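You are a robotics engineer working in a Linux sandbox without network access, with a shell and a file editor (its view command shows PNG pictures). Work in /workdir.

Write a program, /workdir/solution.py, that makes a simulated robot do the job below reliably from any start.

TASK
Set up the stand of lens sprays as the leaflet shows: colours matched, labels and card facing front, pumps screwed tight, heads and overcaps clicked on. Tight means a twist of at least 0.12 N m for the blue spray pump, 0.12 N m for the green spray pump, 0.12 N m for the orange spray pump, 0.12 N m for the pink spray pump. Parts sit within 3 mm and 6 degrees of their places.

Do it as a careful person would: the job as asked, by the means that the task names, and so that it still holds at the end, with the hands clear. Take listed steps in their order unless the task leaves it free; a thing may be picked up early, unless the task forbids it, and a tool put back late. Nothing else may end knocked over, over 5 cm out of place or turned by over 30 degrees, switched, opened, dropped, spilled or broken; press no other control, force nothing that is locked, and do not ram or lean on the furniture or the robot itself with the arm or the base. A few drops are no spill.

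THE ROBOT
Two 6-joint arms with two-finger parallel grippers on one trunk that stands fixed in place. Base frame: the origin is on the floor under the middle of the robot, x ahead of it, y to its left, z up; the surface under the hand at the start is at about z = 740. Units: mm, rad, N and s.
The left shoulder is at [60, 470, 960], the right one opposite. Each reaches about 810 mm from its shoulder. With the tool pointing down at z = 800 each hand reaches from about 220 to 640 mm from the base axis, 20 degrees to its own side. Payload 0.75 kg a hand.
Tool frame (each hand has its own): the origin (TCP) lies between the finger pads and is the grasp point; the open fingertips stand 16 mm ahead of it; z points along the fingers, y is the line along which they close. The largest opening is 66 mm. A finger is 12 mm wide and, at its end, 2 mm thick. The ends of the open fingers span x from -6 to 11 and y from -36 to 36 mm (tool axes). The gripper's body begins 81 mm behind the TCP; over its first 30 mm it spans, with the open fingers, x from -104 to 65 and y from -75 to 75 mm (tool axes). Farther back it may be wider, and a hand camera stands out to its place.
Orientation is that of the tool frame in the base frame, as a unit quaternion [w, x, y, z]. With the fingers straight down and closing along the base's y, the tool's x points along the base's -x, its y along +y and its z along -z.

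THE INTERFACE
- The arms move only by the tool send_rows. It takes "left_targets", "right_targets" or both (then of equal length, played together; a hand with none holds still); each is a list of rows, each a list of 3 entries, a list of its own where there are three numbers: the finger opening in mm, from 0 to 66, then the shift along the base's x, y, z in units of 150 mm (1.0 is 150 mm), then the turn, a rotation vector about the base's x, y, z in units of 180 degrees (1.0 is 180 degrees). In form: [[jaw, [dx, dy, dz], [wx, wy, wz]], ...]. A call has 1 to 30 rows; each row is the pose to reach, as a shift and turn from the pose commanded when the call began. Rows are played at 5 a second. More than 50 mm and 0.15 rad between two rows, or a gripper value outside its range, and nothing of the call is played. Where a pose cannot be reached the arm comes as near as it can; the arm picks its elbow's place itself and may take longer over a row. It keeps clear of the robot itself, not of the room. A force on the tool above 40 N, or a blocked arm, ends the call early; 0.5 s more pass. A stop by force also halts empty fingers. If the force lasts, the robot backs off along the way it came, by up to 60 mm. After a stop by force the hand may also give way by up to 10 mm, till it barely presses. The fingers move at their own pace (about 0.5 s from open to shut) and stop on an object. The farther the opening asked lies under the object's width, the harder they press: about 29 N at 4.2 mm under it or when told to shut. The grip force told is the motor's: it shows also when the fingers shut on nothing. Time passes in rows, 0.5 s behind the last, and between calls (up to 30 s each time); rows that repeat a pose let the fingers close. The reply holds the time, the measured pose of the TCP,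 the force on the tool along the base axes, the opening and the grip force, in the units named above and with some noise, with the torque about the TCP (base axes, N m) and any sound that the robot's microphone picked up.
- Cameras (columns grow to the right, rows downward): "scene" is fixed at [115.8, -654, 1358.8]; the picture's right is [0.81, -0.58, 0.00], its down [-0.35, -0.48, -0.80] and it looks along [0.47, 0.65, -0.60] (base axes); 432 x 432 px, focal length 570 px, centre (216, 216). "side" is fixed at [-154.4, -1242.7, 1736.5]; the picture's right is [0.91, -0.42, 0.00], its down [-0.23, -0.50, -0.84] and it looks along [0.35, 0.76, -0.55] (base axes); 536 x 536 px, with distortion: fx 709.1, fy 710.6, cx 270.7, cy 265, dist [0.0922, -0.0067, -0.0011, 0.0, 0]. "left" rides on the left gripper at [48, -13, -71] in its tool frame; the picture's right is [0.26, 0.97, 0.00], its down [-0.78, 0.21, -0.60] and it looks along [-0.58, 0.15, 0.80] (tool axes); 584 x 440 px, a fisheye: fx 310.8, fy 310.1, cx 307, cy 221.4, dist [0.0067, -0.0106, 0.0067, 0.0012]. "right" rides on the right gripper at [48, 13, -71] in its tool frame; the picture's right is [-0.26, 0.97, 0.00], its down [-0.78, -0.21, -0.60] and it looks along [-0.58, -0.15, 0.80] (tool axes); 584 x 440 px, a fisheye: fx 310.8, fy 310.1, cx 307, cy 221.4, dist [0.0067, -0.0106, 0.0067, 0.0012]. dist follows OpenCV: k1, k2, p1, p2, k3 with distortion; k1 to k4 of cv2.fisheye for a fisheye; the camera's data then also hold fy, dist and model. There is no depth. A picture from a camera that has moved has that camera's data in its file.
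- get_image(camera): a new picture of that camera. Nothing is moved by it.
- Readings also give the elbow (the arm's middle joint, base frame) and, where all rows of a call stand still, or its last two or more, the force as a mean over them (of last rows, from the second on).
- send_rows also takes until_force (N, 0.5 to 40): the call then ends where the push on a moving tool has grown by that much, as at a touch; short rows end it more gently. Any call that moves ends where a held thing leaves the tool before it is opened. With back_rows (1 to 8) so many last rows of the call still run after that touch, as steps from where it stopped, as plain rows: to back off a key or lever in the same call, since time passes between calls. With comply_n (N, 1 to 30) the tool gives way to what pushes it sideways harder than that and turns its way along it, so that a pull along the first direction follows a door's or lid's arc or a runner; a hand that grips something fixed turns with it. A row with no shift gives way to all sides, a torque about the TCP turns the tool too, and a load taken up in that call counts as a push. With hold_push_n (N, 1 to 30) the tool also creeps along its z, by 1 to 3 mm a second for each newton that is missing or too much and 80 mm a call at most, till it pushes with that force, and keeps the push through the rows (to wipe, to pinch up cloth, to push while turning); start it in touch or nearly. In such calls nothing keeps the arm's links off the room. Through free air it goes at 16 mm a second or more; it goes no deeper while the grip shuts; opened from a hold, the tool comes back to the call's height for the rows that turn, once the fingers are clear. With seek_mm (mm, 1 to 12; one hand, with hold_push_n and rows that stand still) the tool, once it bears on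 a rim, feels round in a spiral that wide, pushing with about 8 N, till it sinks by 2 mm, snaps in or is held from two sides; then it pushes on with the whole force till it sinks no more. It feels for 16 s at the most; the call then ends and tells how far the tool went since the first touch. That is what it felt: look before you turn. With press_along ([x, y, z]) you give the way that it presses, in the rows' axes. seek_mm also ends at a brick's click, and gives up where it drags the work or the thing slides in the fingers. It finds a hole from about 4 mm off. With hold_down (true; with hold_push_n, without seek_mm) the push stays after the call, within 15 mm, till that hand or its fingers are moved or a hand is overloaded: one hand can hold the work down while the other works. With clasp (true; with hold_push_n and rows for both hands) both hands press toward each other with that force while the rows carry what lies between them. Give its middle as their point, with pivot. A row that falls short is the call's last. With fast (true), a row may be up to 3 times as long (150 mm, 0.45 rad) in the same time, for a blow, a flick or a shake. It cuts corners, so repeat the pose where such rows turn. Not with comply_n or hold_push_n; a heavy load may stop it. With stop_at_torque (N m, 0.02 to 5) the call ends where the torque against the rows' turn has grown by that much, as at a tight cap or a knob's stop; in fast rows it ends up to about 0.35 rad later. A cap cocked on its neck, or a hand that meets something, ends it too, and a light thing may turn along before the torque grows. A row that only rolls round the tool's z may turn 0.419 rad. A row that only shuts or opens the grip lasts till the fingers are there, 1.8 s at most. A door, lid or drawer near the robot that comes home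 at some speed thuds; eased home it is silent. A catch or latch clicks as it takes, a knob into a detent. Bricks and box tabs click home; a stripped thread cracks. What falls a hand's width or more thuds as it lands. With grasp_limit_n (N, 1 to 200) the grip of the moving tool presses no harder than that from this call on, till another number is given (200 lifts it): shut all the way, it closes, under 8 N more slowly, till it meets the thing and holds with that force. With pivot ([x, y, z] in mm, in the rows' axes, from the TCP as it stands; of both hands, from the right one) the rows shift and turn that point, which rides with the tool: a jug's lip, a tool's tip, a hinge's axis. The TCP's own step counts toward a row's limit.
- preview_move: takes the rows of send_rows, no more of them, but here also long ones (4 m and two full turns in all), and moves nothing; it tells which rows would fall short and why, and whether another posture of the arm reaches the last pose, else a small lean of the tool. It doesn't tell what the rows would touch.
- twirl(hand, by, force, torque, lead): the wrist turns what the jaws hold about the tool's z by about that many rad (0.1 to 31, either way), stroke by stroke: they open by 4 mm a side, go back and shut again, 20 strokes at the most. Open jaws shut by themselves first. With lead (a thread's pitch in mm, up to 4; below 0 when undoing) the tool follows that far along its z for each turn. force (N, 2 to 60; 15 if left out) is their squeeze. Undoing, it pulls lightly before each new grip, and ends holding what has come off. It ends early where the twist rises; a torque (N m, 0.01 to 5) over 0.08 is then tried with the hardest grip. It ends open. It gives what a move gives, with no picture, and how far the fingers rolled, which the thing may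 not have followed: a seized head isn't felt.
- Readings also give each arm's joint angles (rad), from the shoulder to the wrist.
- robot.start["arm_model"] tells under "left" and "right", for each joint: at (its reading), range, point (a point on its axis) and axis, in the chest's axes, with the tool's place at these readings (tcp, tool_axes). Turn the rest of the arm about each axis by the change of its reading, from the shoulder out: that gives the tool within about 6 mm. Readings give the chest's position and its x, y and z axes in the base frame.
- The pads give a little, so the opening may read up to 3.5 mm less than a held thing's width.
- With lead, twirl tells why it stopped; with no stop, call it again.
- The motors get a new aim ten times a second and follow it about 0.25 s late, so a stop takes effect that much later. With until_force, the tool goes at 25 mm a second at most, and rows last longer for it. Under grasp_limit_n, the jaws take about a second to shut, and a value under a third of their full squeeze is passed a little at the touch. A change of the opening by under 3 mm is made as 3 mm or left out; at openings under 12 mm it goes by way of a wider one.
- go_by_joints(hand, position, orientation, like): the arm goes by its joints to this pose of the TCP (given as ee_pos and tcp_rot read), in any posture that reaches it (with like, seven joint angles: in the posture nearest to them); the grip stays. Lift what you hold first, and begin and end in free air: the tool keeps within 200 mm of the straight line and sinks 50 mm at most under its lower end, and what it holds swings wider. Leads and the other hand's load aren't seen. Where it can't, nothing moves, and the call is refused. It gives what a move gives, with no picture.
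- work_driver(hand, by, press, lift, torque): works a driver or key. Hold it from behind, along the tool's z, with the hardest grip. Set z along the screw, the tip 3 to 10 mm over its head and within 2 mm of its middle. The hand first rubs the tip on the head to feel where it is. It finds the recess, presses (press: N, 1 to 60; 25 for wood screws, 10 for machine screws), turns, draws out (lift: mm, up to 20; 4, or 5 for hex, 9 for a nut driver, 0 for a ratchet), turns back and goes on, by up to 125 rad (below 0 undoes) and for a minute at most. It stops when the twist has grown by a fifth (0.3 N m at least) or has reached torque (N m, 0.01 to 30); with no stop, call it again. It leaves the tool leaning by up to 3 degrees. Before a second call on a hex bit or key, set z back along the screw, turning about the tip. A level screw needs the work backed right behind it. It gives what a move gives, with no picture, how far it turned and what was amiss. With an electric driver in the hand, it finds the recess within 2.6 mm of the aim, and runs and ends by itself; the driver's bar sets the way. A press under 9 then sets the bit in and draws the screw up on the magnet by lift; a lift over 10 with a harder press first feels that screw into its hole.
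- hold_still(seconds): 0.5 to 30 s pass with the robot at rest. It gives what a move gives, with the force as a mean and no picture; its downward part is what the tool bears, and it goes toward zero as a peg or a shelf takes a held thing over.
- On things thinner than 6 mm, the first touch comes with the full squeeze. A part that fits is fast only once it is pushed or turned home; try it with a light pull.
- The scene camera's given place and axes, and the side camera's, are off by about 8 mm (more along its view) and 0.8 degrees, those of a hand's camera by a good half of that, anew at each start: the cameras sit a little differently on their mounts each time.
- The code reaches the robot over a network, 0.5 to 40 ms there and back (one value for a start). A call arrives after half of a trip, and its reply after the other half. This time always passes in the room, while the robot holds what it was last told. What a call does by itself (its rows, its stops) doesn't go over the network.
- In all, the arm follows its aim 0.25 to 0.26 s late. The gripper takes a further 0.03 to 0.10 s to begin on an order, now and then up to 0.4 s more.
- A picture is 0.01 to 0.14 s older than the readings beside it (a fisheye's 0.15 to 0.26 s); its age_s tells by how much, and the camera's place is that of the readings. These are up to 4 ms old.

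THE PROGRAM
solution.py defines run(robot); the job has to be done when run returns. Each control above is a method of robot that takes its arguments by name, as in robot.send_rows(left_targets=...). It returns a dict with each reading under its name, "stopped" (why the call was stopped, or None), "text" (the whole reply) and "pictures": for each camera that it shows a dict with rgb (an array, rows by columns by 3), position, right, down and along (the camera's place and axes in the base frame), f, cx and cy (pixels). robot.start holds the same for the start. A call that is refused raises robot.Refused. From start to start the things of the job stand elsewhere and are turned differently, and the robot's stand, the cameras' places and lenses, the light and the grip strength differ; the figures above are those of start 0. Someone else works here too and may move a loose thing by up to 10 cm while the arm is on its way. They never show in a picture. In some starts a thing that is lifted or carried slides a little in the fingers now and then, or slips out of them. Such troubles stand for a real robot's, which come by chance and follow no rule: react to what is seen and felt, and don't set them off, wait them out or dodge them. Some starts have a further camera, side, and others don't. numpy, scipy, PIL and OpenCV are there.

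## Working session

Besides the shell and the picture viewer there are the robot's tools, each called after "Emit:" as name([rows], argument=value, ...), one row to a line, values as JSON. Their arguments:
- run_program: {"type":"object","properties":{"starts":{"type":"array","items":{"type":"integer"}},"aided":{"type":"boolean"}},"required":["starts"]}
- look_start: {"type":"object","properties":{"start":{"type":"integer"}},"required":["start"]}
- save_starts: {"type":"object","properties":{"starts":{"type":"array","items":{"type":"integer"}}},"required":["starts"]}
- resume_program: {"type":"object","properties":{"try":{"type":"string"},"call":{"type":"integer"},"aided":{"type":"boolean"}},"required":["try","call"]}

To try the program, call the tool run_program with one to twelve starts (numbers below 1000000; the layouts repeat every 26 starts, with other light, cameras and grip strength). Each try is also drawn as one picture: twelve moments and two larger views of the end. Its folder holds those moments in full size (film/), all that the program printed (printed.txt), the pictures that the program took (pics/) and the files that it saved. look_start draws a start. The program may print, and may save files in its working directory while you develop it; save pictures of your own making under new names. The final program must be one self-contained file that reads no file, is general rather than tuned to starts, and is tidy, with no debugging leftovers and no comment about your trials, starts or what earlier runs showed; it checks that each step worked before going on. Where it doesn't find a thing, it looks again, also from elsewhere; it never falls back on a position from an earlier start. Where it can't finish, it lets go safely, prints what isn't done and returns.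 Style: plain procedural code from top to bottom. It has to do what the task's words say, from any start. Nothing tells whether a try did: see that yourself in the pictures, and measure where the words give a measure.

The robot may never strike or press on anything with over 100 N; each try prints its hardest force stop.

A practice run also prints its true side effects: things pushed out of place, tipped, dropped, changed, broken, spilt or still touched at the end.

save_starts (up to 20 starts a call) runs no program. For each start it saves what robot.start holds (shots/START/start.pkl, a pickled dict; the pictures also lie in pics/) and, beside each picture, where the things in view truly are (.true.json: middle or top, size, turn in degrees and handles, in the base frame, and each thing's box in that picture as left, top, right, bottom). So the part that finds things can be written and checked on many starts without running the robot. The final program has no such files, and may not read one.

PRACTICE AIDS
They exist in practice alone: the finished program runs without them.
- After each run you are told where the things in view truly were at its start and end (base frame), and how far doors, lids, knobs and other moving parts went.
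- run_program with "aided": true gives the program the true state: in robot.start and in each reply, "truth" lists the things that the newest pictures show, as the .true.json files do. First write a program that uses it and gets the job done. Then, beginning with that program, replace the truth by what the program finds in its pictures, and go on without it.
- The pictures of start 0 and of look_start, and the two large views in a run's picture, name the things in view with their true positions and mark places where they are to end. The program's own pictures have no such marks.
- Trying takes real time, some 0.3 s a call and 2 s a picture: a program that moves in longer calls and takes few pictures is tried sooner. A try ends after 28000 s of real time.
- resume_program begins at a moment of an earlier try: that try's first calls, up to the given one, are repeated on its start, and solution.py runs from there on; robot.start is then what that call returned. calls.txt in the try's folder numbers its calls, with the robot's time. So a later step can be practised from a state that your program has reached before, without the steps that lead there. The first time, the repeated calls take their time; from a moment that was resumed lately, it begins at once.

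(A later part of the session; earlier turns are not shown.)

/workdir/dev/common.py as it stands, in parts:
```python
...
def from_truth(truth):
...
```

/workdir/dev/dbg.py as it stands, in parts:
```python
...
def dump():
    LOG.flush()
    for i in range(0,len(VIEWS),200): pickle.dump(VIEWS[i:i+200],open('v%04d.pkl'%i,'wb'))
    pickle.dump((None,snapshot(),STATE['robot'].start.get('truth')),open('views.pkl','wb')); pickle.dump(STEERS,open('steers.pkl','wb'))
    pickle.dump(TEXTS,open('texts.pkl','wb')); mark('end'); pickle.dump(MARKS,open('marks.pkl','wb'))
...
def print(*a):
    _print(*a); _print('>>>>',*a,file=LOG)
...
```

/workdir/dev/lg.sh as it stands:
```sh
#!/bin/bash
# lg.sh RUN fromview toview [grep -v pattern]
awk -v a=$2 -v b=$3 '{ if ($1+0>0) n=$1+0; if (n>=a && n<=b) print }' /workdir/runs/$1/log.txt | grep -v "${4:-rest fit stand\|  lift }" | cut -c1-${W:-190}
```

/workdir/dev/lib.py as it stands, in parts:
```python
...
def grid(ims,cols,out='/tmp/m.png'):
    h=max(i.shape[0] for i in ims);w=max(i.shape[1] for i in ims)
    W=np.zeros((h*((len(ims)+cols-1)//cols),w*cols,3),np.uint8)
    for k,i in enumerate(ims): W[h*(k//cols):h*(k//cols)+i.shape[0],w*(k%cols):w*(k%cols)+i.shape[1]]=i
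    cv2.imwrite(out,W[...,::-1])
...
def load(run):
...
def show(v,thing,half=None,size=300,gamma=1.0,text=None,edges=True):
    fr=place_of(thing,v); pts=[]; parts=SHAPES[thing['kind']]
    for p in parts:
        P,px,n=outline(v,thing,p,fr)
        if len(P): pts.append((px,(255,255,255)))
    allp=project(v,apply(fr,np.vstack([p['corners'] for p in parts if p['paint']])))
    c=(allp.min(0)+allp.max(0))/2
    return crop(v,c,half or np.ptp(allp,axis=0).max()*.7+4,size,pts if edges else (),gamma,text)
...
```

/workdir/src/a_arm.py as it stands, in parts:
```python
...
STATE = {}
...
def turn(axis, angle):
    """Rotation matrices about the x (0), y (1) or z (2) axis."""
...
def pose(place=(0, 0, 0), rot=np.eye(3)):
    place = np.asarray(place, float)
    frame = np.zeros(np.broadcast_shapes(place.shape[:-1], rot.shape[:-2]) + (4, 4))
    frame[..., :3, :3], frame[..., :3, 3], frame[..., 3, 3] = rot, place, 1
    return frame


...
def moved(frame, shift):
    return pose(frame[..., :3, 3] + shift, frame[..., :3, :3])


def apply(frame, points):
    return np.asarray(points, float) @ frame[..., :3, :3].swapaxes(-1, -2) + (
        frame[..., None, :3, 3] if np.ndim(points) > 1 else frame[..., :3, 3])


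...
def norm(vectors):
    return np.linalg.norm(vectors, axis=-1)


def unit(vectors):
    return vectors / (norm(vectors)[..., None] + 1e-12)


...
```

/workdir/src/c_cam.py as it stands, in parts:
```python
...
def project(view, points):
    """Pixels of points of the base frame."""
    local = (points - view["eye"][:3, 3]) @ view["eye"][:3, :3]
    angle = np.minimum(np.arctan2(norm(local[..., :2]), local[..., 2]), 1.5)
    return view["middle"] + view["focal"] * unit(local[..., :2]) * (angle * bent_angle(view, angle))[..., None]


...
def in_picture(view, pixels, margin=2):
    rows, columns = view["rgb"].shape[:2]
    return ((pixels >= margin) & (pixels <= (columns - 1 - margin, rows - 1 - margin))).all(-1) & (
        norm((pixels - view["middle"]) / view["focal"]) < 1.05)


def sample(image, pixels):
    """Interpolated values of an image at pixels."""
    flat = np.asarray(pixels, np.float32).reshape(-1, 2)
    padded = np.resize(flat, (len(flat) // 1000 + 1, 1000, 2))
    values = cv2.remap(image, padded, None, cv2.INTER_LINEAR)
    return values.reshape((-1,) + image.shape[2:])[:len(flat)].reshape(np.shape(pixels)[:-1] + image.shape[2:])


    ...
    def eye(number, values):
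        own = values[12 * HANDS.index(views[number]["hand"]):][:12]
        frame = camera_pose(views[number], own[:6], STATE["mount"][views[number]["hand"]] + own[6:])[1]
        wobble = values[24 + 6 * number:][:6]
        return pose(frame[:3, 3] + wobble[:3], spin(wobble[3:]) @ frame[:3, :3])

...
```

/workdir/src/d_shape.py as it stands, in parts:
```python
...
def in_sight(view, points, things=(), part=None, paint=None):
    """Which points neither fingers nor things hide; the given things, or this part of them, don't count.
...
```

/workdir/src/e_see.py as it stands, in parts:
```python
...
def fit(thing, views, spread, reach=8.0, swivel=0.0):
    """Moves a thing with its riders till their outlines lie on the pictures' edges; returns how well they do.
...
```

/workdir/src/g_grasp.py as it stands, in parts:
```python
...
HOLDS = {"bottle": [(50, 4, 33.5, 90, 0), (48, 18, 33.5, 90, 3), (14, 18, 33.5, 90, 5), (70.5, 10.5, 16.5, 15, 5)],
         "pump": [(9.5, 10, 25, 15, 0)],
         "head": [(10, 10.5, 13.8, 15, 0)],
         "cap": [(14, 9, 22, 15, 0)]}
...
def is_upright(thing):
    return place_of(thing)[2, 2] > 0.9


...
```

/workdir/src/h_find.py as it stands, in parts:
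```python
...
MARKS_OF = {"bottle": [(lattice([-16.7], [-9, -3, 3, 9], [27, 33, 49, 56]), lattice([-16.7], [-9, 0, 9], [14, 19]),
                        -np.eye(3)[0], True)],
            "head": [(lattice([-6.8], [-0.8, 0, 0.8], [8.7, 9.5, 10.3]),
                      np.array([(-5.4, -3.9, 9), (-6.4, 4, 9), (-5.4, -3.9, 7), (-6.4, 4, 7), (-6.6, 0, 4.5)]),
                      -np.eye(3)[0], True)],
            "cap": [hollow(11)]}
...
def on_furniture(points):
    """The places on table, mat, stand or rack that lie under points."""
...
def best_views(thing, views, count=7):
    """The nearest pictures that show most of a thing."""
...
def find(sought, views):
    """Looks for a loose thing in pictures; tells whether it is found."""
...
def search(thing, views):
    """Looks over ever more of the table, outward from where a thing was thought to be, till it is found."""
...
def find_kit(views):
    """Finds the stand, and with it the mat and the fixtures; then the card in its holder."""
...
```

```bash
cd /workdir && cat > /tmp/t1.py <<'E'
exec(open('/workdir/dev/lib.py').read())
ims=[]
for run,c in (('023_start7','green'),('023_start7','orange'),('023_start5','blue'),('023_start14','green')):
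    V,tr=load(run); V=V[:22]; T=from_truth(tr)
    find_kit(V); th=STATE['things']
    off=th['stand',None]['pose'][:3,3]-T['stand',None]['pose'][:3,3]
    t=dict(kind='pump',colour=c,pose=moved(T['pump',c]['pose'],off)); t['pose'][:3,:3]=np.eye(3)
    seen=best_views(t,V,5)
    b=t['pose'].copy()
    q=fit(t,seen,[4,4,1.5,0,0,0]); print(run,c,q,t['pose'][:3,3]-b[:3,3],[round(norm(v['eye'][:3,3]-b[:3,3])) for v in seen], 'floor',on_furniture(b[None,:3,3])[0,2]-b[2,3])
    t2=dict(t,pose=b); q=fit(t2,seen,[4,4,4,0,0,0]); print('   free z',q,t2['pose'][:3,3]-b[:3,3])
    print('   single',[round(fit(dict(t),[v],[2,2,1,0,0,0],4),2) for v in seen])
    ims+=[show(v,t,size=240,half=30) for v in seen]
grid(ims,5)
E
python3 /tmp/t1.py
```

```text
023_start7 green 0.4652347314478002 [ 0.91  0.53 -0.39] [294, 326, 364, 364, 405] floor 0.0
   free z 0.46562043977490747 [ 0.94  0.54 -0.42]
   single [np.float64(0.49), np.float64(0.53), np.float64(0.48), np.float64(0.5), np.float64(0.34)]
023_start7 orange 0.3620696361348101 [ 1.15  0.5  -0.98] [310, 336, 352, 363, 371] floor 0.0
   free z 0.3621370938571845 [ 1.2   0.5  -1.03]
   single [np.float64(0.38), np.float64(0.42), np.float64(0.29), np.float64(0.35), np.float64(0.38)]
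023_start5 blue 0.4663745067279264 [-1.78 -0.96  0.66] [272, 280, 346, 350, 366] floor 0.0
   free z 0.4665352143522443 [-1.82 -0.95  0.7 ]
   single [np.float64(0.47), np.float64(0.48), np.float64(0.45), np.float64(0.42), np.float64(0.55)]
023_start14 green 0.49688963791428487 [-0.26  0.61 -0.04] [386, 405, 480, 340, 504] floor 0.0
   free z 0.49682232157434747 [-0.26  0.61 -0.04]
   single [np.float64(0.53), np.float64(0.53), np.float64(0.44), np.float64(0.57), np.float64(0.44)]
```

View /tmp/m.png

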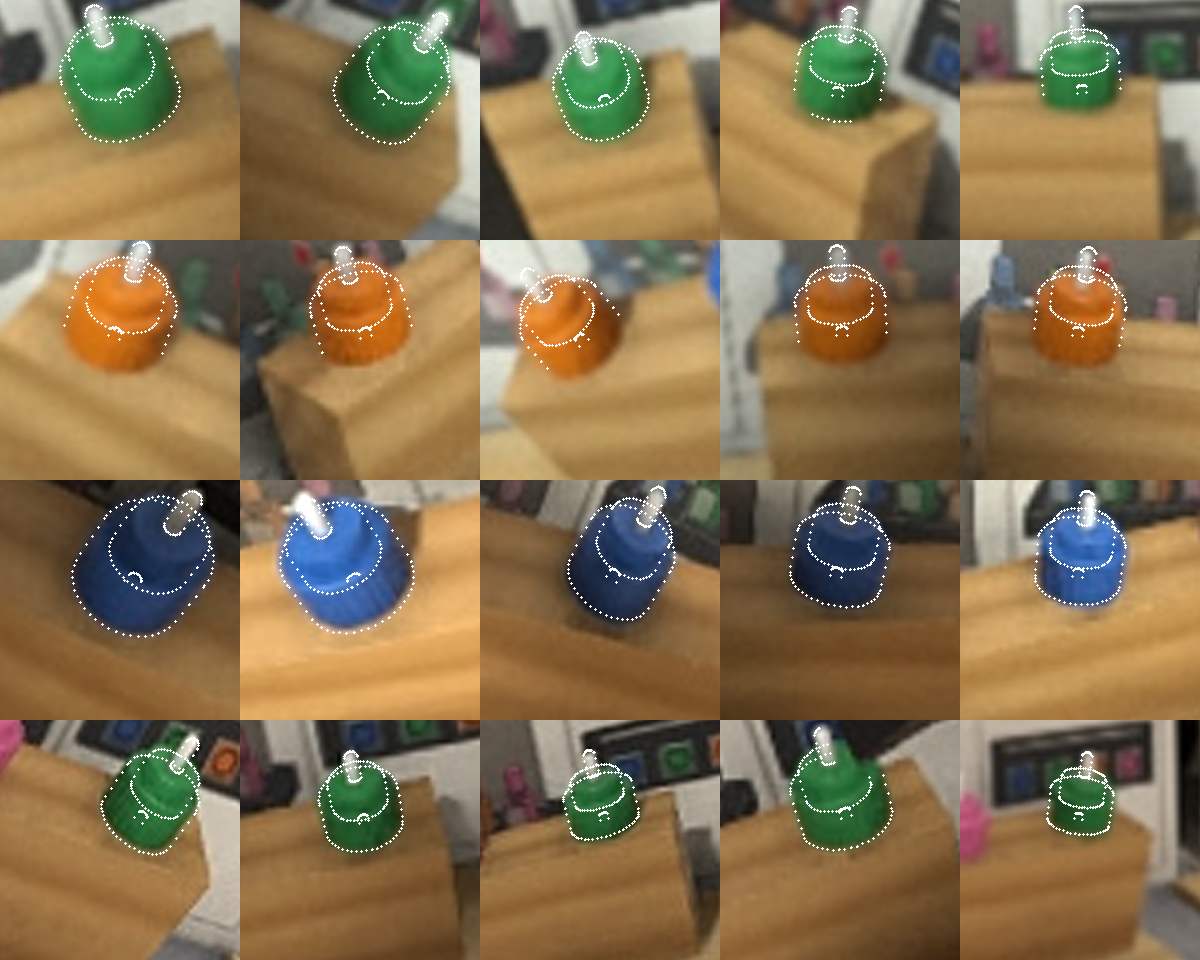

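```bash
cd /workdir && cat > /tmp/t2.py <<'E'
exec(open('/workdir/dev/lib.py').read())
ims=[]
_fit=fit
def fit(t,*a,**k):
    b=t['pose'].copy(); q=_fit(t,*a,**k)
    if t['kind']=='pump': print('   ',b[:3,3]-tp,b[2,2].round(1),'->',t['pose'][:3,3]-tp,round(q,2))
    return q
for run,c in (('023_start7','green'),('023_start7','orange'),('023_start5','blue'),('023_start14','green'),('023_start6','pink')):
    V,tr=load(run); V=V[:22]; T=from_truth(tr)
    find_kit(V); th=STATE['things']
    off=th['stand',None]['pose'][:3,3]-T['stand',None]['pose'][:3,3]
    tp=T['pump',c]['pose'][:3,3]+off
    print(run,c,find(dict(kind='pump',colour=c),V))
E
python3 /tmp/t2.py
```

```text
    [134.03 492.66 -52.51] 0.0 -> [134.75 496.78 -50.97] 0.19
    [109.34 448.78 -52.51] 0.0 -> [107.49 449.06 -52.01] 0.29
    [-263.86   54.1   -43.51] 0.0 -> [-265.75   53.15  -42.7 ] 0.12
    [-1.33 -0.29  0.  ] 1.0 -> [ 0.89  0.53 -0.38] 0.47
023_start7 green True
    [-319.62  132.43  -52.51] 0.0 -> [-318.12  135.85  -51.79] 0.07
    [-195.85 -203.91  -43.51] 0.0 -> [-193.74 -201.71  -44.02] 0.14
    [-325.8   142.98  -52.51] 0.0 -> [-327.28  143.78  -49.84] 0.07
    [-182.   -202.02  -43.51] 0.0 -> [-181.24 -203.49  -42.88] 0.1
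023_start7 orange False
    [-176.02  435.91  -52.51] 0.0 -> [-174.91  433.48  -53.09] 0.1
    [-149.17  432.33  -43.51] 0.0 -> [-148.97  433.22  -43.36] 0.09
    [-181.19  422.76  -43.51] 0.0 -> [-183.09  422.02  -45.75] 0.09
    [-150.79  424.63  -43.51] 0.0 -> [-149.42  424.8   -43.16] 0.1
023_start5 blue False
    [-90.09 560.32 -52.51] 0.0 -> [-87.8  564.66 -52.15] 0.07
    [-110.2   545.68  -43.51] 0.0 -> [-106.31  542.24  -46.2 ] 0.09
    [-83.81 548.58 -43.51] 0.0 -> [-84.23 549.91 -43.77] 0.05
    [-28.4  558.12 -52.51] 0.0 -> [-25.03 557.58 -51.48] 0.1
023_start14 green False
    [-162.84  484.7   -43.51] 0.0 -> [-162.35  482.65  -44.84] 0.09
    [-268.93  -66.09  -43.51] 0.0 -> [-267.85  -65.73  -42.72] 0.13
    [-150.16  489.8   -43.51] 0.0 -> [-147.31  492.43  -41.54] 0.1
    [-170.63  485.59  -43.51] 0.0 -> [-173.5   487.72  -44.43] 0.08
023_start6 pink False
```

```bash
cd /workdir && python3 - <<'E'
import glob,re
for f in sorted(glob.glob('runs/023_*/log.txt')):
    cur=None; out=[]
    for l in open(f):
        m=re.search(r'MARK (\S+)',l)
        if m:
            n=m.group(1)
            if n.startswith('held_') and n.endswith('head'): cur=[n[5:8]]; out.append(cur)
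            else: cur=None
        elif cur is not None:
            nums=re.findall(r'-?\d+\.?\d*',l)[1:]
            if '  DOWN' in l: cur.append('D%.1f/%.1f'%(float(nums[2]),(float(nums[0])**2+float(nums[1])**2)**.5))
            elif 'RUB' in l: cur.append('rub')
            elif ' press ' in l: cur.append('%d'%float(nums[-1]))
            elif 'PRESSED' in l: cur.append('P%.1f'%float(nums[2]))
            elif 'heard' in l: cur.append('!'+re.search(r'heard: (\w+)',l).group(1))
            elif 'RESULT' in l: cur.append('R%.1f'%float(nums[2]))
            elif '>>>>' in l: cur.append(l[5:60].strip())
    for c in out: print(f.split('/')[1][9:],' '.join(c)[:260])
E
```

```text
1 blu D6.5/0.4 rub D3.9/0.4 14 P2.8 !snap 15 R-0.2
1 gre D6.0/0.4 rub D2.8/0.4 P2.1 !snap 13 R0.1
1 ora D4.4/0.5 10 !snap 12 R-0.3
1 pin D6.0/3.0 rub D6.2/3.0 D4.3/1.1 11 14 P3.0 18 20 P2.3 !snap 21 R-1.0
11 blu blue head: the blue pump is not where it was
11 blu D4.9/0.4 12 15 P2.4 !snap 14 R-0.1
11 gre D6.2/0.6 rub D2.5/1.6 P2.5 21 P2.0 !snap 21 R-0.7
11 ora D5.5/0.2 8 13 P3.1 !snap 13 R-0.4
11 pin pink head: the pink pump is not where it was
11 pin pink head: the pink pump is not where it was
11 pin pink head: the pink pump is not where it was
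11 pin D4.5/0.7 10 11 16 P2.4 18 !snap 19 R-1.1
14 blu D5.2/0.3 7 11 14 P2.0 !snap 16 R0.1
14 gre D5.4/0.2 10 13 P3.6 17 19 21 P2.2 24 29 29 30 32 35 P-4.5 D-0.9/0.8 6 8 13 18 P-0.9 21 P-1.0 22 26 30 34 P-1.5 D-0.6/0.4 7 11 15 P-0.6 18 21 P-0.6 25 30 33 34 P-0.6 D-0.4/0.2 R0.5
14 ora D5.4/0.2 8 12 16 P2.8 !snap 18 R1.2
14 pin D3.3/1.3 14 P2.4 16 !snap 20 R-1.9
2 blu D5.0/0.2 10 12 !snap 14 R1.3
2 gre D5.8/0.3 rub D4.0/0.7 11 14 P3.1 17 !snap 23 R-0.8
2 ora D7.0/1.3 rub D3.7/0.5 15 P2.8 !snap 18 orange head: the orange head is not seen in its place
2 ora orange head: the orange pump is not where it was orange head: the orange head is not found orange head: the orange head is not found
2 pin D4.3/0.4 9 13 P2.2 !snap 13 R-1.1
20 blu D4.7/0.2 11 P3.4 14 !snap 15 R-1.7
20 gre D3.2/0.3 14 P2.6 !snap 18 R-0.4
20 ora D4.5/0.2 8 14 P2.3 !snap 14 orange head: the orange head is not seen in its place
20 ora orange head: the orange pump is not where it was orange head: the fingers did not close on the orange he orange head: the orange head is not found
20 pin D5.1/0.4 10 12 P3.2 16 19 !snap 21 R-0.0
3 blu D3.9/0.4 13 P3.3 !snap 15 R1.4
3 gre D6.0/0.2 rub D3.9/0.3 P3.8 15 19 P2.8 !snap 22 R-0.5
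3 ora D6.5/1.3 rub D6.7/1.4 !snap orange head: the orange pump is not where it was
3 ora orange head: the orange pump is not where it was orange head: the orange head is not where it was orange head: the orange head is not where it was
3 pin D4.2/0.9 10 13 P2.5 !snap 14 R-0.4
4 blu D6.7/1.7 rub D3.1/0.2 P3.3 18 !snap 18 R-2.1
4 gre D4.8/0.3 11 15 P3.3 15 !snap 17 R0.2
4 ora D5.0/0.3 6 10 13 !snap 14 R-0.9
4 pin pink head: the pink pump is not where it was
4 pin D4.9/0.3 8 12 !snap 14 R4.5
5 blu D4.6/0.7 6 10 14 P1.8 !snap 18 R-0.7
5 gre D5.9/0.1 rub D4.2/0.5 14 P3.3 18 21 !snap 19 R-1.3
5 ora D6.6/2.6 rub D6.5/2.1 D4.6/0.3 9 !snap 11 R-0.8
5 pin D5.3/0.8 12 P4.3 16 19 !snap 18 R-2.3
6 blu D2.8/2.7 11 14 P1.1 !snap 16 R-3.2
6 gre D5.1/0.3 10 14 P2.7 !snap 16 R1.4
6 ora D3.7/0.7 9 13 P2.4 !snap 14 R-1.6
6 pin D4.3/0.6 14 P2.7 15 19 !snap 21 R-0.1
7 blu D5.0/0.5 12 15 P3.7 !snap 17 R1.6
7 ora D5.0/0.3 11 15 P3.5 18 !snap 18 R-0.1
7 pin D4.3/0.7 13 P3.4 16 19 !snap 20 R-1.9
8 blu D2.1/1.0 P1.4 !snap 15 R-1.1
8 gre green head: the green head cannot be brought to its pla
8 gre green head: the green head cannot be brought to its pla
8 gre D5.7/0.3 rub D2.9/0.7 13 P2.7 !snap 14 R0.6
8 ora D5.1/2.9 9 14 P6.3 D6.2/1.4 rub D2.4/1.1 P2.5 !snap 16 R-0.9
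8 pin D4.3/0.7 12 17 P2.2 !snap 17 R-2.0
```

```bash
cd /workdir && cat > dev/clicks.py <<'E'
import glob,re,sys
for f in sorted(glob.glob('runs/%s_*/log.txt'%sys.argv[1])):
    cur=None; out=[]
    for l in open(f):
        m=re.search(r'MARK (\S+)',l)
        if m:
            n=m.group(1)
            if n.startswith('held_') and n.endswith(sys.argv[2]): cur=[n[5:8]]; out.append(cur)
            else: cur=None
        elif cur is not None:
            nums=re.findall(r'-?\d+\.?\d*',l)[1:]
            if '  DOWN' in l: cur.append('D%.1f/%.1f'%(float(nums[2]),(float(nums[0])**2+float(nums[1])**2)**.5))
            elif 'RUB' in l: cur.append('rub')
            elif ' press ' in l: cur.append('%d'%float(nums[-1]))
            elif 'PRESSED' in l: cur.append('P%.1f'%float(nums[2]))
            elif 'TOP' in l: cur.append('TOP')
            elif 'heard' in l: cur.append('!'+re.search(r'heard: ([\w, ]+)',l).group(1))
            elif 'RESULT' in l: cur.append('R%.1f'%float(nums[2]))
            elif '>>>>' in l: cur.append(l[5:60].strip())
    for c in out: print(f.split('/')[1][9:],' '.join(c)[:200])
E
python3 dev/clicks.py 023 cap
```

```text
1 blu TOP D-1.9/1.0 10 14 P-2.4 17 19 21 P-4.1 !snap 21 R-4.7
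1 gre TOP D4.4/3.2 12 P4.4 16 18 23 P4.3 21 23 27 33 P-2.5 TOP D3.2/1.1 10 12 15 P3.2 18 20 22 P2.6 27 26 31 33 35 P2.6 TOP D6.1/1.4 5 9 12 14 P2.6 18 22 P2.6 28 26 31 32 31 33 green cap: the right arm 
1 gre green cap: the green pump is not where it was while freeing the hands: the green cap cannot be brough while freeing the hands: the green cap cannot be brough while freeing the hands: the green cap
1 gre green cap: the green pump is not where it was
1 gre green cap: the green pump is not where it was while freeing the hands: the green cap cannot be brough while freeing the hands: the green cap cannot be brough while freeing the hands: the green cap
1 gre green cap: the green pump is not where it was
1 gre green cap: the green pump is not where it was enough
11 blu TOP D2.1/1.5 P0.9 17 !snap 19 R0.7
11 gre TOP D0.8/0.7 P0.9 15 19 !snap 22 R-0.1
11 ora TOP D4.1/2.4 10 14 P4.0 18 22 P5.1 25 28 30 31 !snap 30 !pop R-1.4
11 pin TOP D4.9/2.7 14 P5.3 18 20 P5.2 24 28 28 31 31 28 P-6.0 pink cap: the pink pump is not where it was
11 pin pink cap: the pink pump is not where it was while freeing the hands: the pink cap cannot be brought while freeing the hands: the pink cap cannot be brought while freeing the hands: the pink cap ca
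11 pin pink cap: the pink pump is not where it was
11 pin pink cap: the pink pump is not where it was while freeing the hands: the pink cap cannot be brought while freeing the hands: the pink cap cannot be brought while freeing the hands: the pink cap ca
11 pin pink cap: the pink pump is not where it was
11 pin pink cap: the pink pump is not where it was while freeing the hands: the pink cap cannot be brought while freeing the hands: the pink cap cannot be brought while freeing the hands: the pink cap ca
11 pin pink cap: the pink pump is not where it was
11 pin pink cap: the pink pump is not where it was while freeing the hands: the pink cap cannot be brought while freeing the hands: the pink cap cannot be brought while freeing the hands: the pink cap ca
14 blu blue cap: the blue pump is not where it was while freeing the hands: the stand is not found
14 blu TOP D0.8/0.8 11 14 P0.3 !snap 17 R0.5
14 gre TOP D0.3/1.2 12 16 P0.2 18 !snap 21 R0.9
14 ora TOP D4.9/1.8 12 P5.1 16 19 23 P4.0 25 28 29 31 31 P-4.5 TOP D2.6/2.8 5 10 15 P-0.0 TOP D3.9/5.5 TOP D3.0/6.4 P2.1 TOP D10.7/3.1 TOP D8.4/0.9 R4.6 orange cap: it does not click on orange cap: the o
14 pin TOP D5.2/4.2 TOP D5.7/6.2 TOP D4.4/2.9 11 16 P6.5 TOP TOP D27.3/4.0 rub TOP D28.0/0.9 P26.6 P26.6 29 31 33 35 P26.2 TOP TOP D20.2/4.6 rub TOP D19.3/5.9 P19.1 TOP D18.9/2.0 rub TOP D15.8/3.4 R2.6 p
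2 blu TOP D22.1/2.0 rub TOP D21.4/0.1 TOP D5.3/2.1 11 16 P5.6 18 21 P3.5 25 28 30 29 P-6.5 TOP D9.5/3.5 TOP blue cap: the blue pump is not where it was
2 blu TOP D23.1/0.2 rub TOP D10.5/1.2 TOP D7.7/2.3 8 13 P6.2 16 18 22 P6.0 25 29 blue cap: the right arm was stopped: stopped in row 4 ( while freeing the hands: the blue cap cannot be brought while fre
2 blu TOP D8.6/3.0 11 14 P6.0 20 23 P6.6 26 26 30 30 36 P5.6 TOP blue cap: the blue pump is not where it was
2 blu TOP D15.1/3.9 TOP D9.4/4.6 TOP D7.5/3.9 11 13 P7.1 18 22 P7.0 23 31 32 36 P6.6 blue cap: the blue pump is not where it was while freeing the hands: the blue cap cannot be brought while freeing the
2 gre TOP D5.1/2.1 12 17 P4.0 20 23 P4.0 26 28 30 30 32 32 35 P-0.2 TOP D5.5/1.6 12 P5.4 16 18 22 P4.6 25 28 29 28 30 32 35 P-0.9 TOP D-0.3/2.9 11 15 P-0.6 17 21 P-1.2 24 27 27 29 31 33 P-4.9 TOP D1.6/0
3 blu TOP D1.6/0.6 13 !snap 17 R-0.7
3 gre TOP D1.2/0.2 12 !snap 16 R0.3
3 pin TOP D-0.1/1.2 13 P0.3 !snap 16 R0.2
4 blu TOP D5.1/5.5 TOP blue cap: the blue pump is not where it was
4 blu blue cap: the blue pump is not where it was TOP
4 blu TOP blue cap: the blue pump is not where it was
4 blu TOP D4.6/0.9 10 13 P0.7 17 !snap 18 R-1.6
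4 gre TOP D4.6/3.9 14 P4.6 17 21 P4.6 22 20 P-5.3 TOP D4.0/3.4 12 P4.1 TOP D5.2/1.6 9 12 P5.0 14 17 21 P4.2 24 27 28 30 32 34 P3.8 TOP D5.5/4.1 TOP D4.2/5.8 R5.4 green cap: it does not click on green ca
4 ora TOP D20.1/1.6 rub TOP D20.3/6.2 TOP D19.4/0.4 rub TOP D20.2/4.3 TOP D19.6/1.7 rub TOP D19.9/4.1 TOP D19.8/3.3 rub TOP D1.7/1.3 11 15 P1.2 !snap 19 R-0.6
4 pin pink cap: the pink pump is not where it was
4 pin TOP D19.1/0.5 rub !snap D-3.0/3.0 R-0.2
4 gre TOP D10.5/9.7 TOP D7.0/22.3 green cap: the green cap is not seen in the hand
4 gre green cap: the green cap is not seen in the hand
4 gre green cap: the green cap is not seen in the hand
4 gre D-3.0/5.0 D-3.0/5.0 D-3.0/2.1 1 3 green cap: the green pump is not where it was
5 blu TOP D1.7/0.6 !snap 13 R0.2
5 gre TOP D5.8/0.7 8 13 16 P-0.7 !snap 20 R-0.8
5 ora TOP D3.5/2.7 12 15 P3.9 19 22 P3.7 24 27 29 orange cap: the right arm was stopped: stopped in row 4
5 ora TOP D20.4/2.0 rub TOP D17.2/0.8 TOP D1.2/1.2 !snap 12 R0.9
5 pin TOP D18.3/2.9 TOP D18.1/3.3 TOP D19.4/2.9 rub TOP D21.3/2.6 TOP D0.3/4.2 TOP D0.2/4.2 TOP D20.8/0.9 rub TOP D-0.2/2.5 P-0.2 20 P-0.5 24 !snap 24 R-0.9
6 blu TOP D4.5/0.5 10 13 P-0.3 16 19 !snap 22 R-0.0
6 gre TOP D12.9/0.7 TOP D14.3/0.9 TOP D12.9/1.0 TOP D12.4/1.4 TOP D13.4/1.5 TOP D13.6/1.8 TOP TOP D11.7/1.0 TOP D11.3/1.4 TOP TOP D21.7/2.7 rub TOP D18.9/1.7 TOP D4.7/0.7 !snap 12 R5.3
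6 ora TOP D5.2/0.6 10 14 orange cap: the orange pump is not where it was
6 ora orange cap: the orange pump is not where it was TOP
6 ora orange cap: the orange pump is not where it was
6 ora TOP D3.0/0.5 13 P2.8 17 18 !snap 22 R1.4
6 pin TOP D5.0/1.9 11 16 P4.9 19 24 P4.8 27 27 !snap 28 R-2.3
7 blu TOP D1.0/0.1 10 P1.0 !snap 15 R1.0
7 ora TOP D5.5/1.0 11 15 P5.0 18 19 22 P4.7 23 P-5.9 TOP D20.2/0.4 rub TOP D19.7/2.5 P19.9 15 orange cap: the orange pump is not where it was
7 ora TOP D20.8/0.1 rub TOP D18.5/3.7 TOP D20.4/0.9 rub TOP D1.5/0.9 P1.7 23 P1.8 25 27 30 31 33 35 P1.4 TOP D5.1/1.2 3 7 11 14 P1.7 18 20 24 P1.7 28 31 34 P1.4 TOP D8.4/3.0 6 9 13 16 P5.1 19 25 P4.2 27
7 pin TOP pink cap: the pink pump is not where it was
7 pin TOP pink cap: the pink pump is not where it was enough
8 blu TOP D5.1/2.6 13 P5.0 16 19 23 P4.5 27 29 31 32 34 P2.9 TOP D5.5/1.9 8 11 16 P5.2 19 23 P4.9 26 !snap 28 !pop R1.0
8 gre TOP D5.8/2.0 13 P5.8 16 19 23 P5.3 25 27 29 32 !snap 32 !pop R-0.9
8 ora TOP D0.9/2.6 14 P0.8 19 22 P0.4 !snap 24 R-0.5
8 pin TOP D5.5/1.4 14 P5.5 19 20 P5.1 23 25 28 !snap 28 R-2.8
```

```bash
cd /workdir && cat > /tmp/lab.py <<'E'
exec(open('/workdir/dev/lib.py').read())
rows=[]
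for run in sys.argv[2:]:
    V,tr=load(run); V=V[:22]; T=from_truth(tr)
    find_kit(V); th=STATE['things']
    off=th['stand',None]['pose'][:3,3]-T['stand',None]['pose'][:3,3]
    for k,t in T.items():
        if k[0] in HOLDS: th[k]=dict(t,pose=moved(t['pose'],off))
    for k,t in list(th.items()):
        if k[0] not in('bottle','head') or not is_upright(t): continue
        seen=best_views(t,V)
        if not seen: continue
        q=fit(t,seen,[4,4,1.5,0,0,0.03])
        on,beside,facing,white=MARKS_OF[k[0]][0]
        for a in range(4):
            frame=t['pose']@pose(rot=turn(2,a*np.pi/2))
            for i,view in enumerate(V):
                world, sight = apply(frame, np.vstack([on, beside])), view["eye"][:3, 3] - apply(frame, on.mean(0))
                weight = np.clip(unit(sight) @ frame[:3, :3] @ facing - 0.15, 0, 0.45) * min(700 / norm(sight), 4)
                if weight and in_picture(view, project(view, world)).all() and in_sight(view, world, [t]).all():
                    rgb = sample(view["rgb"], project(view, world)) + 12.0
                    f=[]
                    for x in (np.log(rgb.min(1)),np.log(rgb.min(1)/rgb.max(1))):
                        f.append(x[:len(on)].mean()-np.median(x[len(on):]))
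                    rows.append((run,k,a,i,weight,*f))
pickle.dump(rows,open(sys.argv[1],'wb'))
E
(python3 /tmp/lab.py /tmp/l1.pkl 023_start{0,1,2,3,4,5} & python3 /tmp/lab.py /tmp/l2.pkl 023_start{6,7,8,11,14,20}; wait)
python3 - <<'E'
import pickle,numpy as np
np.set_printoptions(precision=2,suppress=True,linewidth=170)
R=pickle.load(open('/tmp/l1.pkl','rb'))+pickle.load(open('/tmp/l2.pkl','rb'))
for kind in('bottle','head'):
  for c in ('blue','green','orange','pink'):
    for lab in (True,False):
        X=np.array([r[5:] for r in R if r[1]==(kind,c) and (r[2]==0)==lab and r[4]>0.2])
        print(kind,c,lab,len(X),'min',np.percentile(X[:,0],[0,5,50,95,100]),'sat',np.percentile(X[:,1],[0,5,50,95,100]),'both',np.percentile(X.min(1),[0,5,50,95,100]))
E
```

```text
bottle blue True 17 min [0.48 0.51 0.89 1.13 1.28] sat [-0.21 -0.16  0.28  0.66  0.86] both [-0.21 -0.16  0.28  0.66  0.86]
bottle blue False 76 min [-0.09 -0.04  0.03  0.14  0.21] sat [-0.21 -0.15 -0.08  0.02  0.09] both [-0.21 -0.15 -0.08  0.02  0.09]
bottle green True 24 min [0.36 0.46 0.94 1.13 1.23] sat [0.19 0.21 0.39 0.51 0.54] both [0.19 0.21 0.39 0.51 0.54]
bottle green False 49 min [-0.08 -0.05  0.09  0.25  0.33] sat [-0.13 -0.1  -0.02  0.03  0.15] both [-0.13 -0.1  -0.02  0.03  0.15]
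bottle orange True 24 min [0.36 0.75 1.19 1.63 2.  ] sat [0.32 0.65 1.03 1.49 1.82] both [0.32 0.65 1.03 1.49 1.82]
bottle orange False 71 min [-0.26 -0.13  0.02  0.18  0.49] sat [-0.39 -0.22 -0.09  0.05  0.26] both [-0.39 -0.22 -0.09  0.05  0.26]
bottle pink True 26 min [0.25 0.4  0.61 0.81 1.03] sat [0.21 0.27 0.42 0.58 0.6 ] both [0.21 0.27 0.42 0.58 0.6 ]
bottle pink False 49 min [-0.05  0.01  0.09  0.19  0.22] sat [-0.06 -0.04 -0.01  0.01  0.04] both [-0.06 -0.05 -0.01  0.01  0.04]
head blue True 82 min [-0.29  0.12  0.47  1.07  1.14] sat [-0.31  0.01  0.17  0.52  0.68] both [-0.31 -0.02  0.16  0.52  0.68]
head blue False 79 min [-0.47 -0.26 -0.05  0.09  0.2 ] sat [-0.59 -0.32 -0.11  0.15  0.25] both [-0.59 -0.34 -0.14  0.03  0.05]
head green True 95 min [-0.24  0.15  0.63  0.94  1.1 ] sat [-0.13  0.07  0.26  0.4   0.53] both [-0.24  0.02  0.26  0.4   0.53]
head green False 83 min [-0.54 -0.24 -0.03  0.23  0.34] sat [-0.15 -0.11 -0.01  0.06  0.09] both [-0.54 -0.24 -0.06  0.04  0.09]
head orange True 84 min [-0.5   0.09  0.59  1.37  1.5 ] sat [-0.42  0.02  0.49  1.16  1.29] both [-0.5   0.01  0.49  1.16  1.29]
head orange False 81 min [-0.59 -0.37 -0.07  0.17  0.45] sat [-0.55 -0.3  -0.09  0.16  0.22] both [-0.59 -0.37 -0.1   0.15  0.22]
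head pink True 110 min [-0.11  0.07  0.37  0.61  0.68] sat [-0.11  0.05  0.19  0.38  0.42] both [-0.11  0.05  0.19  0.38  0.42]
head pink False 86 min [-0.28 -0.22 -0.02  0.12  0.3 ] sat [-0.2  -0.12 -0.01  0.08  0.13] both [-0.28 -0.22 -0.05  0.07  0.13]
```

```bash
cd /workdir && for s in 0 1 3 7 11 20; do echo "== $s"; grep -n "MARK\|>>>>\|PLAN\|MISS card\|width" runs/023_start$s/log.txt | awk '/card_right|card_left/&&!f{f=1; print prev} f{print} /MARK pump_/{if(f)exit} {prev=$0}' | cut -d: -f2- | cut -c1-200 | head -26; done
```

```text
== 0
  85 width 2.4 29.3
  85 MARK card_left 338
  85 PLAN card ([('right', (3), [([89.0, 60.0], '', 3.0), ([89.0, 60.0], '', 2.0)])], (0))
  88 width 2.1 29.3
  88 MARK card_right 352
  91 PLAN green bottle ([('left', (33.5), [([-5.0, 50.0], '', 29.0), ([0.0, 50.0], '', 2.7)])], (-35))
  94 width 0.0 6.5
>>>> green bottle: the fingers did not close on the green bottle
>>>> green bottle: no way is found to take it from behind the card
>>>> green bottle: the green bottle is not found
 111 MARK brought 419
 111 PLAN card ([('left', (3), [([-90.0, 30.0], '', 3.5), ([-90.0, 35.0], '', 6.9)])], (0))
 114 width 2.1 29.1
 114 MARK card_left 434
 116 MARK card_over 441
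>>>> card: the left arm cannot reach along its way
>>>> while freeing the hands: the left arm cannot reach along its way
>>>> while freeing the hands: the left arm cannot reach along its way
>>>> while freeing the hands: the left arm cannot reach along its way
 122 PLAN card ([('right', (3), [([90.0, 60.0], '', 3.0), ([90.0, 60.0], '', 2.0)])], (0))
 125 width 2.1 29.3
 125 MARK card_right 469
 125 PLAN card ([('left', (3), [([-89.0, 30.0], '', 3.5), ([-90.0, 35.0], '', 5.7)])], (0))
 128 width 2.1 29.4
 128 MARK card_left 485
>>>> card: it is not seen over the groove
== 1
  86 width 2.2 24.2
  86 MARK card_left 331
  86 PLAN card ([('right', (3), [([87.0, 60.0], '', 3.0), ([89.0, 60.0], '', 2.0)])], (0))
  89 width 2.0 23.8
  89 MARK card_right 346
  92 PLAN pink bottle ([('left', (33.5), [([-30.0, 50.0], '', 1.4), ([-120.0, 50.0], '', 0.2)])], (0))
  95 width 33.3 18.3
  98 MARK brought 396
  98 PLAN card ([('left', (3), [([-91.0, 39.0], '', 3.2), ([-91.0, 45.0], '', 2.9)])], (0))
 101 width 2.2 24.4
 101 MARK card_left 412
 103 MARK card_over 418
 114 MISS card 0.38 [ 1.78 -6.94] [ 2.66  1.5  -2.16]
 114 MARK returned 442
 114 PLAN pink bottle ([('right', (33.5), [([149.0, 60.0], '', 0.1), ([-1.0, 60.0], '', 0.0)])], (0))
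 117 width 33.0 18.9
 128 MARK pump_blue 504
== 3
  84 width 2.2 32.5
  84 MARK card_left 330
  84 PLAN card ([('right', (3), [([89.0, 60.0], '', 3.1), ([90.0, 60.0], '', 2.0)])], (0))
  87 width 1.8 32.0
  87 MARK card_right 343
  89 PLAN pink bottle ([('left', (33.5), [([-12.0, 55.0], '', 0.1), ([0.0, 55.0], '', 0.0)])], (0))
  92 width 33.1 18.2
  95 MARK brought 386
  95 PLAN card ([('left', (3), [([-90.0, 40.0], '', 3.2), ([-90.0, 45.0], '', 2.4)])], (0))
  98 width 1.8 31.3
  98 MARK card_left 403
 100 MARK card_over 409
 112 MISS card 0.59 [2.22 0.03] [ 4.33 -0.44 -0.04]
 112 MARK returned 435
 112 PLAN pink bottle ([('right', (33.5), [([-1.0, 60.0], '', 0.0), ([-0.0, 60.0], '', 0.0)])], (0))
 115 width 33.1 18.2
 128 MARK pump_blue 503
== 7
  84 width 2.2 26.8
  84 MARK card_left 325
  84 PLAN card ([('right', (3), [([90.0, 60.0], '', 3.1), ([91.0, 60.0], '', 2.0)])], (0))
  87 width 2.0 27.0
  87 MARK card_right 339
  91 PLAN green bottle ([('left', (33.5), [([5.0, 40.0], '', 3.7), ([-90.0, 40.0], '', 1.0)])], (0))
  94 width 33.0 18.5
  97 MARK brought 390
  97 PLAN card ([('left', (3), [([-89.0, 20.0], '', 5.3), ([-90.0, 25.0], '', 6.6)])], (0))
 100 width 2.0 27.1
 100 MARK card_left 406
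 102 MARK card_over 412
 114 MISS card 0.58 [ 1.13 -0.87] [ 4.38 -0.38  0.24]
 114 MARK returned 438
 117 PLAN green bottle ([('left', (33.5), [([2.0, 55.0], '', 0.0), ([-89.0, 55.0], '', 0.1)])], (0))
 120 width 33.3 18.2
 135 MARK pump_blue 525
== 11
  81 width 2.2 33.5
  81 MARK card_left 295
  81 PLAN card ([('right', (3), [([90.0, 50.0], '', 3.0), ([91.0, 50.0], '', 2.0)])], (0))
  84 width 1.9 33.4
  84 MARK card_right 310
  87 PLAN pink bottle ([('left', (16.5), [([-44.0, 45.0], '', 4.6), ([-0.0, 45.0], '', 3.0)])], (0))
  90 width 15.8 19.5
  93 MARK brought 361
  93 PLAN card ([('left', (3), [([-90.0, 49.0], '', 3.1), ([-89.0, 55.0], '', 2.1)])], (0))
  96 width 1.9 32.7
  96 MARK card_left 376
  98 MARK card_over 384
 110 MISS card 0.65 [-2.54 -4.89] [4.29 0.04 1.04]
 110 MARK returned 410
 113 PLAN pink bottle ([('right', (33.5), [([30.0, 60.0], '', 0.0), ([91.0, 60.0], '', 0.0)])], (0))
 116 width 33.4 19.2
 129 MARK pump_blue 494
== 20
  77 width 2.2 31.4
  77 MARK card_left 280
  77 PLAN card ([('right', (3), [([90.0, 60.0], '', 3.0), ([90.0, 60.0], '', 2.0)])], (0))
  80 width 2.0 31.1
  80 MARK card_right 294
  82 PLAN green bottle ([('left', (33.5), [([3.0, 40.0], '', 3.8), ([-90.0, 40.0], '', 1.0)])], (0))
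  85 width 33.5 17.5
  88 MARK brought 341
  88 PLAN card ([('left', (3), [([-89.0, 30.0], '', 3.5), ([-90.0, 35.0], '', 10.2)])], (0))
  91 width 2.0 30.8
  91 MARK card_left 357
  93 MARK card_over 364
  99 MISS card 0.09 [ 2.28 -0.87] [ 4.08  0.27 -0.29]
>>>> card: it does not sit down in the groove
>>>> card: the card is not where it was
>>>> card: the card is not where it was
>>>> card: the card is not where it was
>>>> card: the card is not where it was
>>>> card: the card is not where it was
 110 MARK returned 404
 110 PLAN green bottle ([('left', (33.5), [([-91.0, 60.0], '', 0.0), ([-150.0, 60.0], '', 0.0)]), ('left', (33.5), [([30.0, 60.0], '', 0.0), ([-90.0, 60.0], '', 0.0)])], (0))
 113 width 33.5 18.1
 116 PLAN green bottle ([('left', (33.5), [([30.0, 60.0], '', 0.0), ([-90.0, 60.0], '', 0.0)])], (0))
 119 width 33.5 17.0
 130 MARK pump_blue 499
```

```bash
cd /workdir && dev/lg.sh 023_start20 91 99 'XXX'; dev/lg.sh 023_start0 114 119 'XXX' | head -20; dev/lg.sh 023_start7 100 114 'held fit'; cat dev/plantest.py dev/fake.py; python3 - <<'E'
import json,glob
for n in (0,1,3,7,11,18,20,21,22,23):
    T={}
    for f in glob.glob(f'/workdir/shots/{n}/pics/*.true.json'):
        d=json.load(open(f)); d=d if isinstance(d,list) else d.get('things',d)
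        for t in d: T[t['name']]=t
    print(n,[(k.split()[0],t['centre'],t['yaw'],t['tilt']) for k,t in T.items() if 'card' in k or ('bottle' in k and t['centre'][0]>590)])
E
```

```text
  91 held fit card [0.52 0.42] [ 0.49 -0.25 -0.43] [-0.07  0.07  0.09]
  91     desc (1.3)2.2/2.6 (1.2)0.0/1.8 (1.2)0.0/0.1 [-0.69  0.28] -0.4 
  91 width 2.0 30.8
  91 MARK card_left 357
  93 rest fit holder 0.4 [-0.82  3.49 -1.42] -0.71
  93 held fit card [0.59] [ 1.67  0.02 -2.44] [-0.08  0.23  0.2 ]
  93 MARK card_over 364
  94 held fit card [0.13 0.38] [-17.46  -1.17  14.09] [ 0.82 -8.26 -0.07]
  94   corner [-47.41 -26.09  -0.1 ] [-8.08 10.53  0.15]
  95 held fit card [0.3  0.39] [ -3.94 -11.04   5.83] [ 1.99 -0.13 -2.52]
  95   corner [-28.94 -22.76  -0.05] [-8.43  8.24  0.05]
  96 held fit card [0.26 0.4 ] [ 2.92  8.32 -4.97] [-1.45 -0.03  0.57]
  96   corner [  9.92 -17.58  -0.  ] [-8.46  6.84  0.74]
  97 held fit card [0.11 0.35] [-1.94  3.54 -3.07] [-1.35 -1.62  2.04]
  97   corner [ 0.36 -1.35  1.78] [-1.04 -1.29 -0.57]
  98 held fit card [0.4  0.36] [-0.28 -1.82  0.83] [ 0.37 -0.37 -0.2 ]
  98   corner [ 0.32 -0.09  0.15] [-0.61  0.76  0.11]
  99 rest fit card 0.09 [ 2.81 -0.36  2.17] 0.34
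  99 MISS card 0.09 [ 2.28 -0.87] [ 4.08  0.27 -0.29]
>>>> card: it does not sit down in the groove
  99 TROUBLE card_to_holder 379
 114 held fit card [0.52 0.43] [-0.26  0.12 -0.09] [-0.09 -0.02 -0.03]
 114     desc (1.9)2.9/4.9 (2.7)0.0/0.7 [-1.11 -0.5 ] -0.7 
 114 width 2.1 29.1
 114 MARK card_left 434
 116 rest fit holder 0.38 [-2.48  1.05 -0.98] -0.07
 116 held fit card [0.34 0.41] [ 2.51 -1.86 -3.3 ] [-0.75  1.    0.64]
 116 MARK card_over 441
 117 held fit card [0.15 0.44] [-14.68  -0.85  13.1 ] [ 0.22 -7.26 -0.01]
 117   corner [-10.93 -20.58  28.11] [-6.82  2.28 -0.04]
 118 held fit card [0.53 0.43] [-1.03  0.02  0.4 ] [-0.05 -0.24  0.08]
 118   corner [-2.94 -9.82 29.02] [-6.44  0.62 -0.51]
 119 held fit card [0.52 0.42] [-0.7  -0.52  0.21] [0.2  0.06 0.  ]
 119   corner [-2.6  -2.86 19.61] [-5.62  0.78 -0.7 ]
 100     desc (0.7)2.7/1.6 (0.9)0.0/1.2 (0.3)2.0/1.5 [-0.34  0.21] 0.5 
 100 width 2.0 27.1
 100 MARK card_left 406
 102 rest fit holder 0.43 [-1.53  1.1  -0.92] -0.15
 102 MARK card_over 412
 103   corner [-0.92 -4.05 26.02] [-0.43 -0.21 -0.5 ]
 104   corner [-2.57 -1.89 19.38] [-0.37  0.12 -0.51]
 105   corner [-2.28 -1.54 20.08] [-0.51  0.64 -0.33]
 106   corner [ 0.41 -0.38 16.02] [-0.24  0.5   0.19]
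 107   corner [ 0.62  0.04 15.9 ] [-0.26  0.27  0.03]
 108   corner [ 0.41  0.17 15.86] [-0.26  0.07 -0.11]
 109   corner [ 0.38  0.25 16.2 ] [-0.39 -0.13 -0.38]
 110   corner [ 0.46  0.7  11.19] [-0.1  -0.02 -0.14]
 111   corner [ 0.13  0.66 11.16] [-0.15 -0.06 -0.2 ]
 112   corner [ 0.82 -3.38  5.01] [0.46 0.17 0.07]
 113   corner [ 0.74 -3.1   0.96] [0.03 0.21 0.07]
 114 rest fit card 0.58 [-0.34 -0.7  -0.85] -0.01
 114 MISS card 0.58 [ 1.13 -0.87] [ 4.38 -0.38  0.24]
 114 MARK returned 438
exec(open('/workdir/dev/lib.py').read()); exec(open('/workdir/dev/fake.py').read())
import json
def world(n):
    S=pickle.load(open(f'shots/{n}/start.pkl','rb')); take_over(Fake(S)); tr={}
    for f in glob.glob(f'shots/{n}/pics/*.true.json'):
        for t in json.load(open(f))['things']: tr[t['name']]=t
    STATE['things']=from_truth(tr.values()); return STATE['things']
def seat(col): return STATE['things']['stand',None]['pose']@pose((-14,90-60*COLOURS.index(col),10))
if __name__=='__main__':
  for n in map(int,sys.argv[1:]):
    th=world(n); print('==',n,th['card',None]['pose'][:2,3])
    todo=[c for c in COLOURS if ('bottle',c) in th]; todo.sort(key=lambda c:th['bottle',c]['pose'][0,3]>th['card',None]['pose'][0,3])
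    for c in todo:
        t=th['bottle',c]; t0=time.time(); p=plan_move(t,[seat(c)],way_stations(t)); hid=t['pose'][0,3]>th['card',None]['pose'][0,3]
        if p is None and hid:
            card=th.pop(('card',None)); p=plan_move(t,[seat(c)],way_stations(t)); th['card',None]=card; print(' NEEDS CARD AWAY',end='')
        if hid or p is None or len(STATE['dbg'][0])>2 or max(x[2] for l in STATE['dbg'][0] for x in l[2])>6: print(' ',c,t['pose'][:2,3].round(),p and str(STATE['dbg']).replace('np.float64','').replace('np.int64',''),round(time.time()-t0,1))
        t['pose']=seat(c)
    p=plan_move(th['card',None],[th['stand',None]['pose']@pose((30,0,10))]); print('  card',p and (p['grasp'][:3,3].round(),str(STATE['dbg']).replace('np.float64','').replace('np.int64','')))
# a kinematic stand-in for the robot, to catch programming errors offline
class Fake:
    class Refused(Exception): pass
    def __init__(s,start):
        s.start=start; s.q={h:read_arm(h,start)[0] for h in HANDS}; s.jaw={h:66. for h in HANDS}; s.n=0; s.clock=0
    def reply(s):
        r={'text':'','stopped':None,'clock':s.clock}; s.n+=1
        for h in HANDS:
            q=s.q[h]
            r[h+'_joint angles']=np.insert(q,2,0); r[h+'_ee_pos']=forward(h,q)[:3,3]; r[h+'_grip_width']=s.jaw[h]; r[h+'_wrist_force']=r[h+'_ft_torque']=[0,0,0]
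        return r
    def go_by_joints(s,hand,position,orientation,like): return s.reply()
    def send_rows(s,**k):
        for h in HANDS:
            if h+'_targets' in k:
                j,d,w=k[h+'_targets'][-1]; T=forward(h,STATE['aim'][h]); T=pose(T[:3,3]+np.array(d)*150,spin(np.array(w)*np.pi)@T[:3,:3]); a=solve_joints(h,T); s.q[h]=a+sag(h,a)-FRICTION*STATE['drag'][h]; s.jaw[h]=j; s.clock+=len(k[h+'_targets'])/5+.5
        return s.reply()
    def get_image(s,camera): return {"pictures":s.start["pictures"]}
0 [('green', [710.0, 153.0, 757.0], -60.0, 90), ('header', [640.0, 180.0, 835.0], -90.0, 2)]
1 [('pink', [642.0, 106.0, 777.0], 152.0, 0), ('header', [590.0, 130.0, 835.0], -90.0, 2)]
3 [('pink', [641.0, 158.0, 777.0], 77.0, 0), ('header', [590.0, 130.0, 835.0], -90.0, 2)]
7 [('green', [707.0, 187.0, 777.0], 95.0, 0), ('header', [640.0, 180.0, 835.0], -90.0, 2)]
11 [('pink', [683.0, 174.0, 777.0], 164.0, 0), ('header', [590.0, 230.0, 835.0], -90.0, 2)]
18 [('green', [719.0, 165.0, 757.0], 8.0, 90), ('header', [640.0, 130.0, 835.0], -90.0, 2)]
20 [('green', [727.0, 229.0, 777.0], -177.0, 0), ('header', [640.0, 230.0, 835.0], -90.0, 2)]
21 [('green', [668.0, 86.0, 777.0], 44.0, 0), ('header', [590.0, 80.0, 835.0], -90.0, 2)]
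22 [('orange', [675.0, 150.0, 777.0], -92.0, 0), ('header', [590.0, 180.0, 835.0], -90.0, 2)]
23 [('pink', [670.0, 170.0, 777.0], 49.0, 0), ('header', [590.0, 130.0, 835.0], -90.0, 2)]
```

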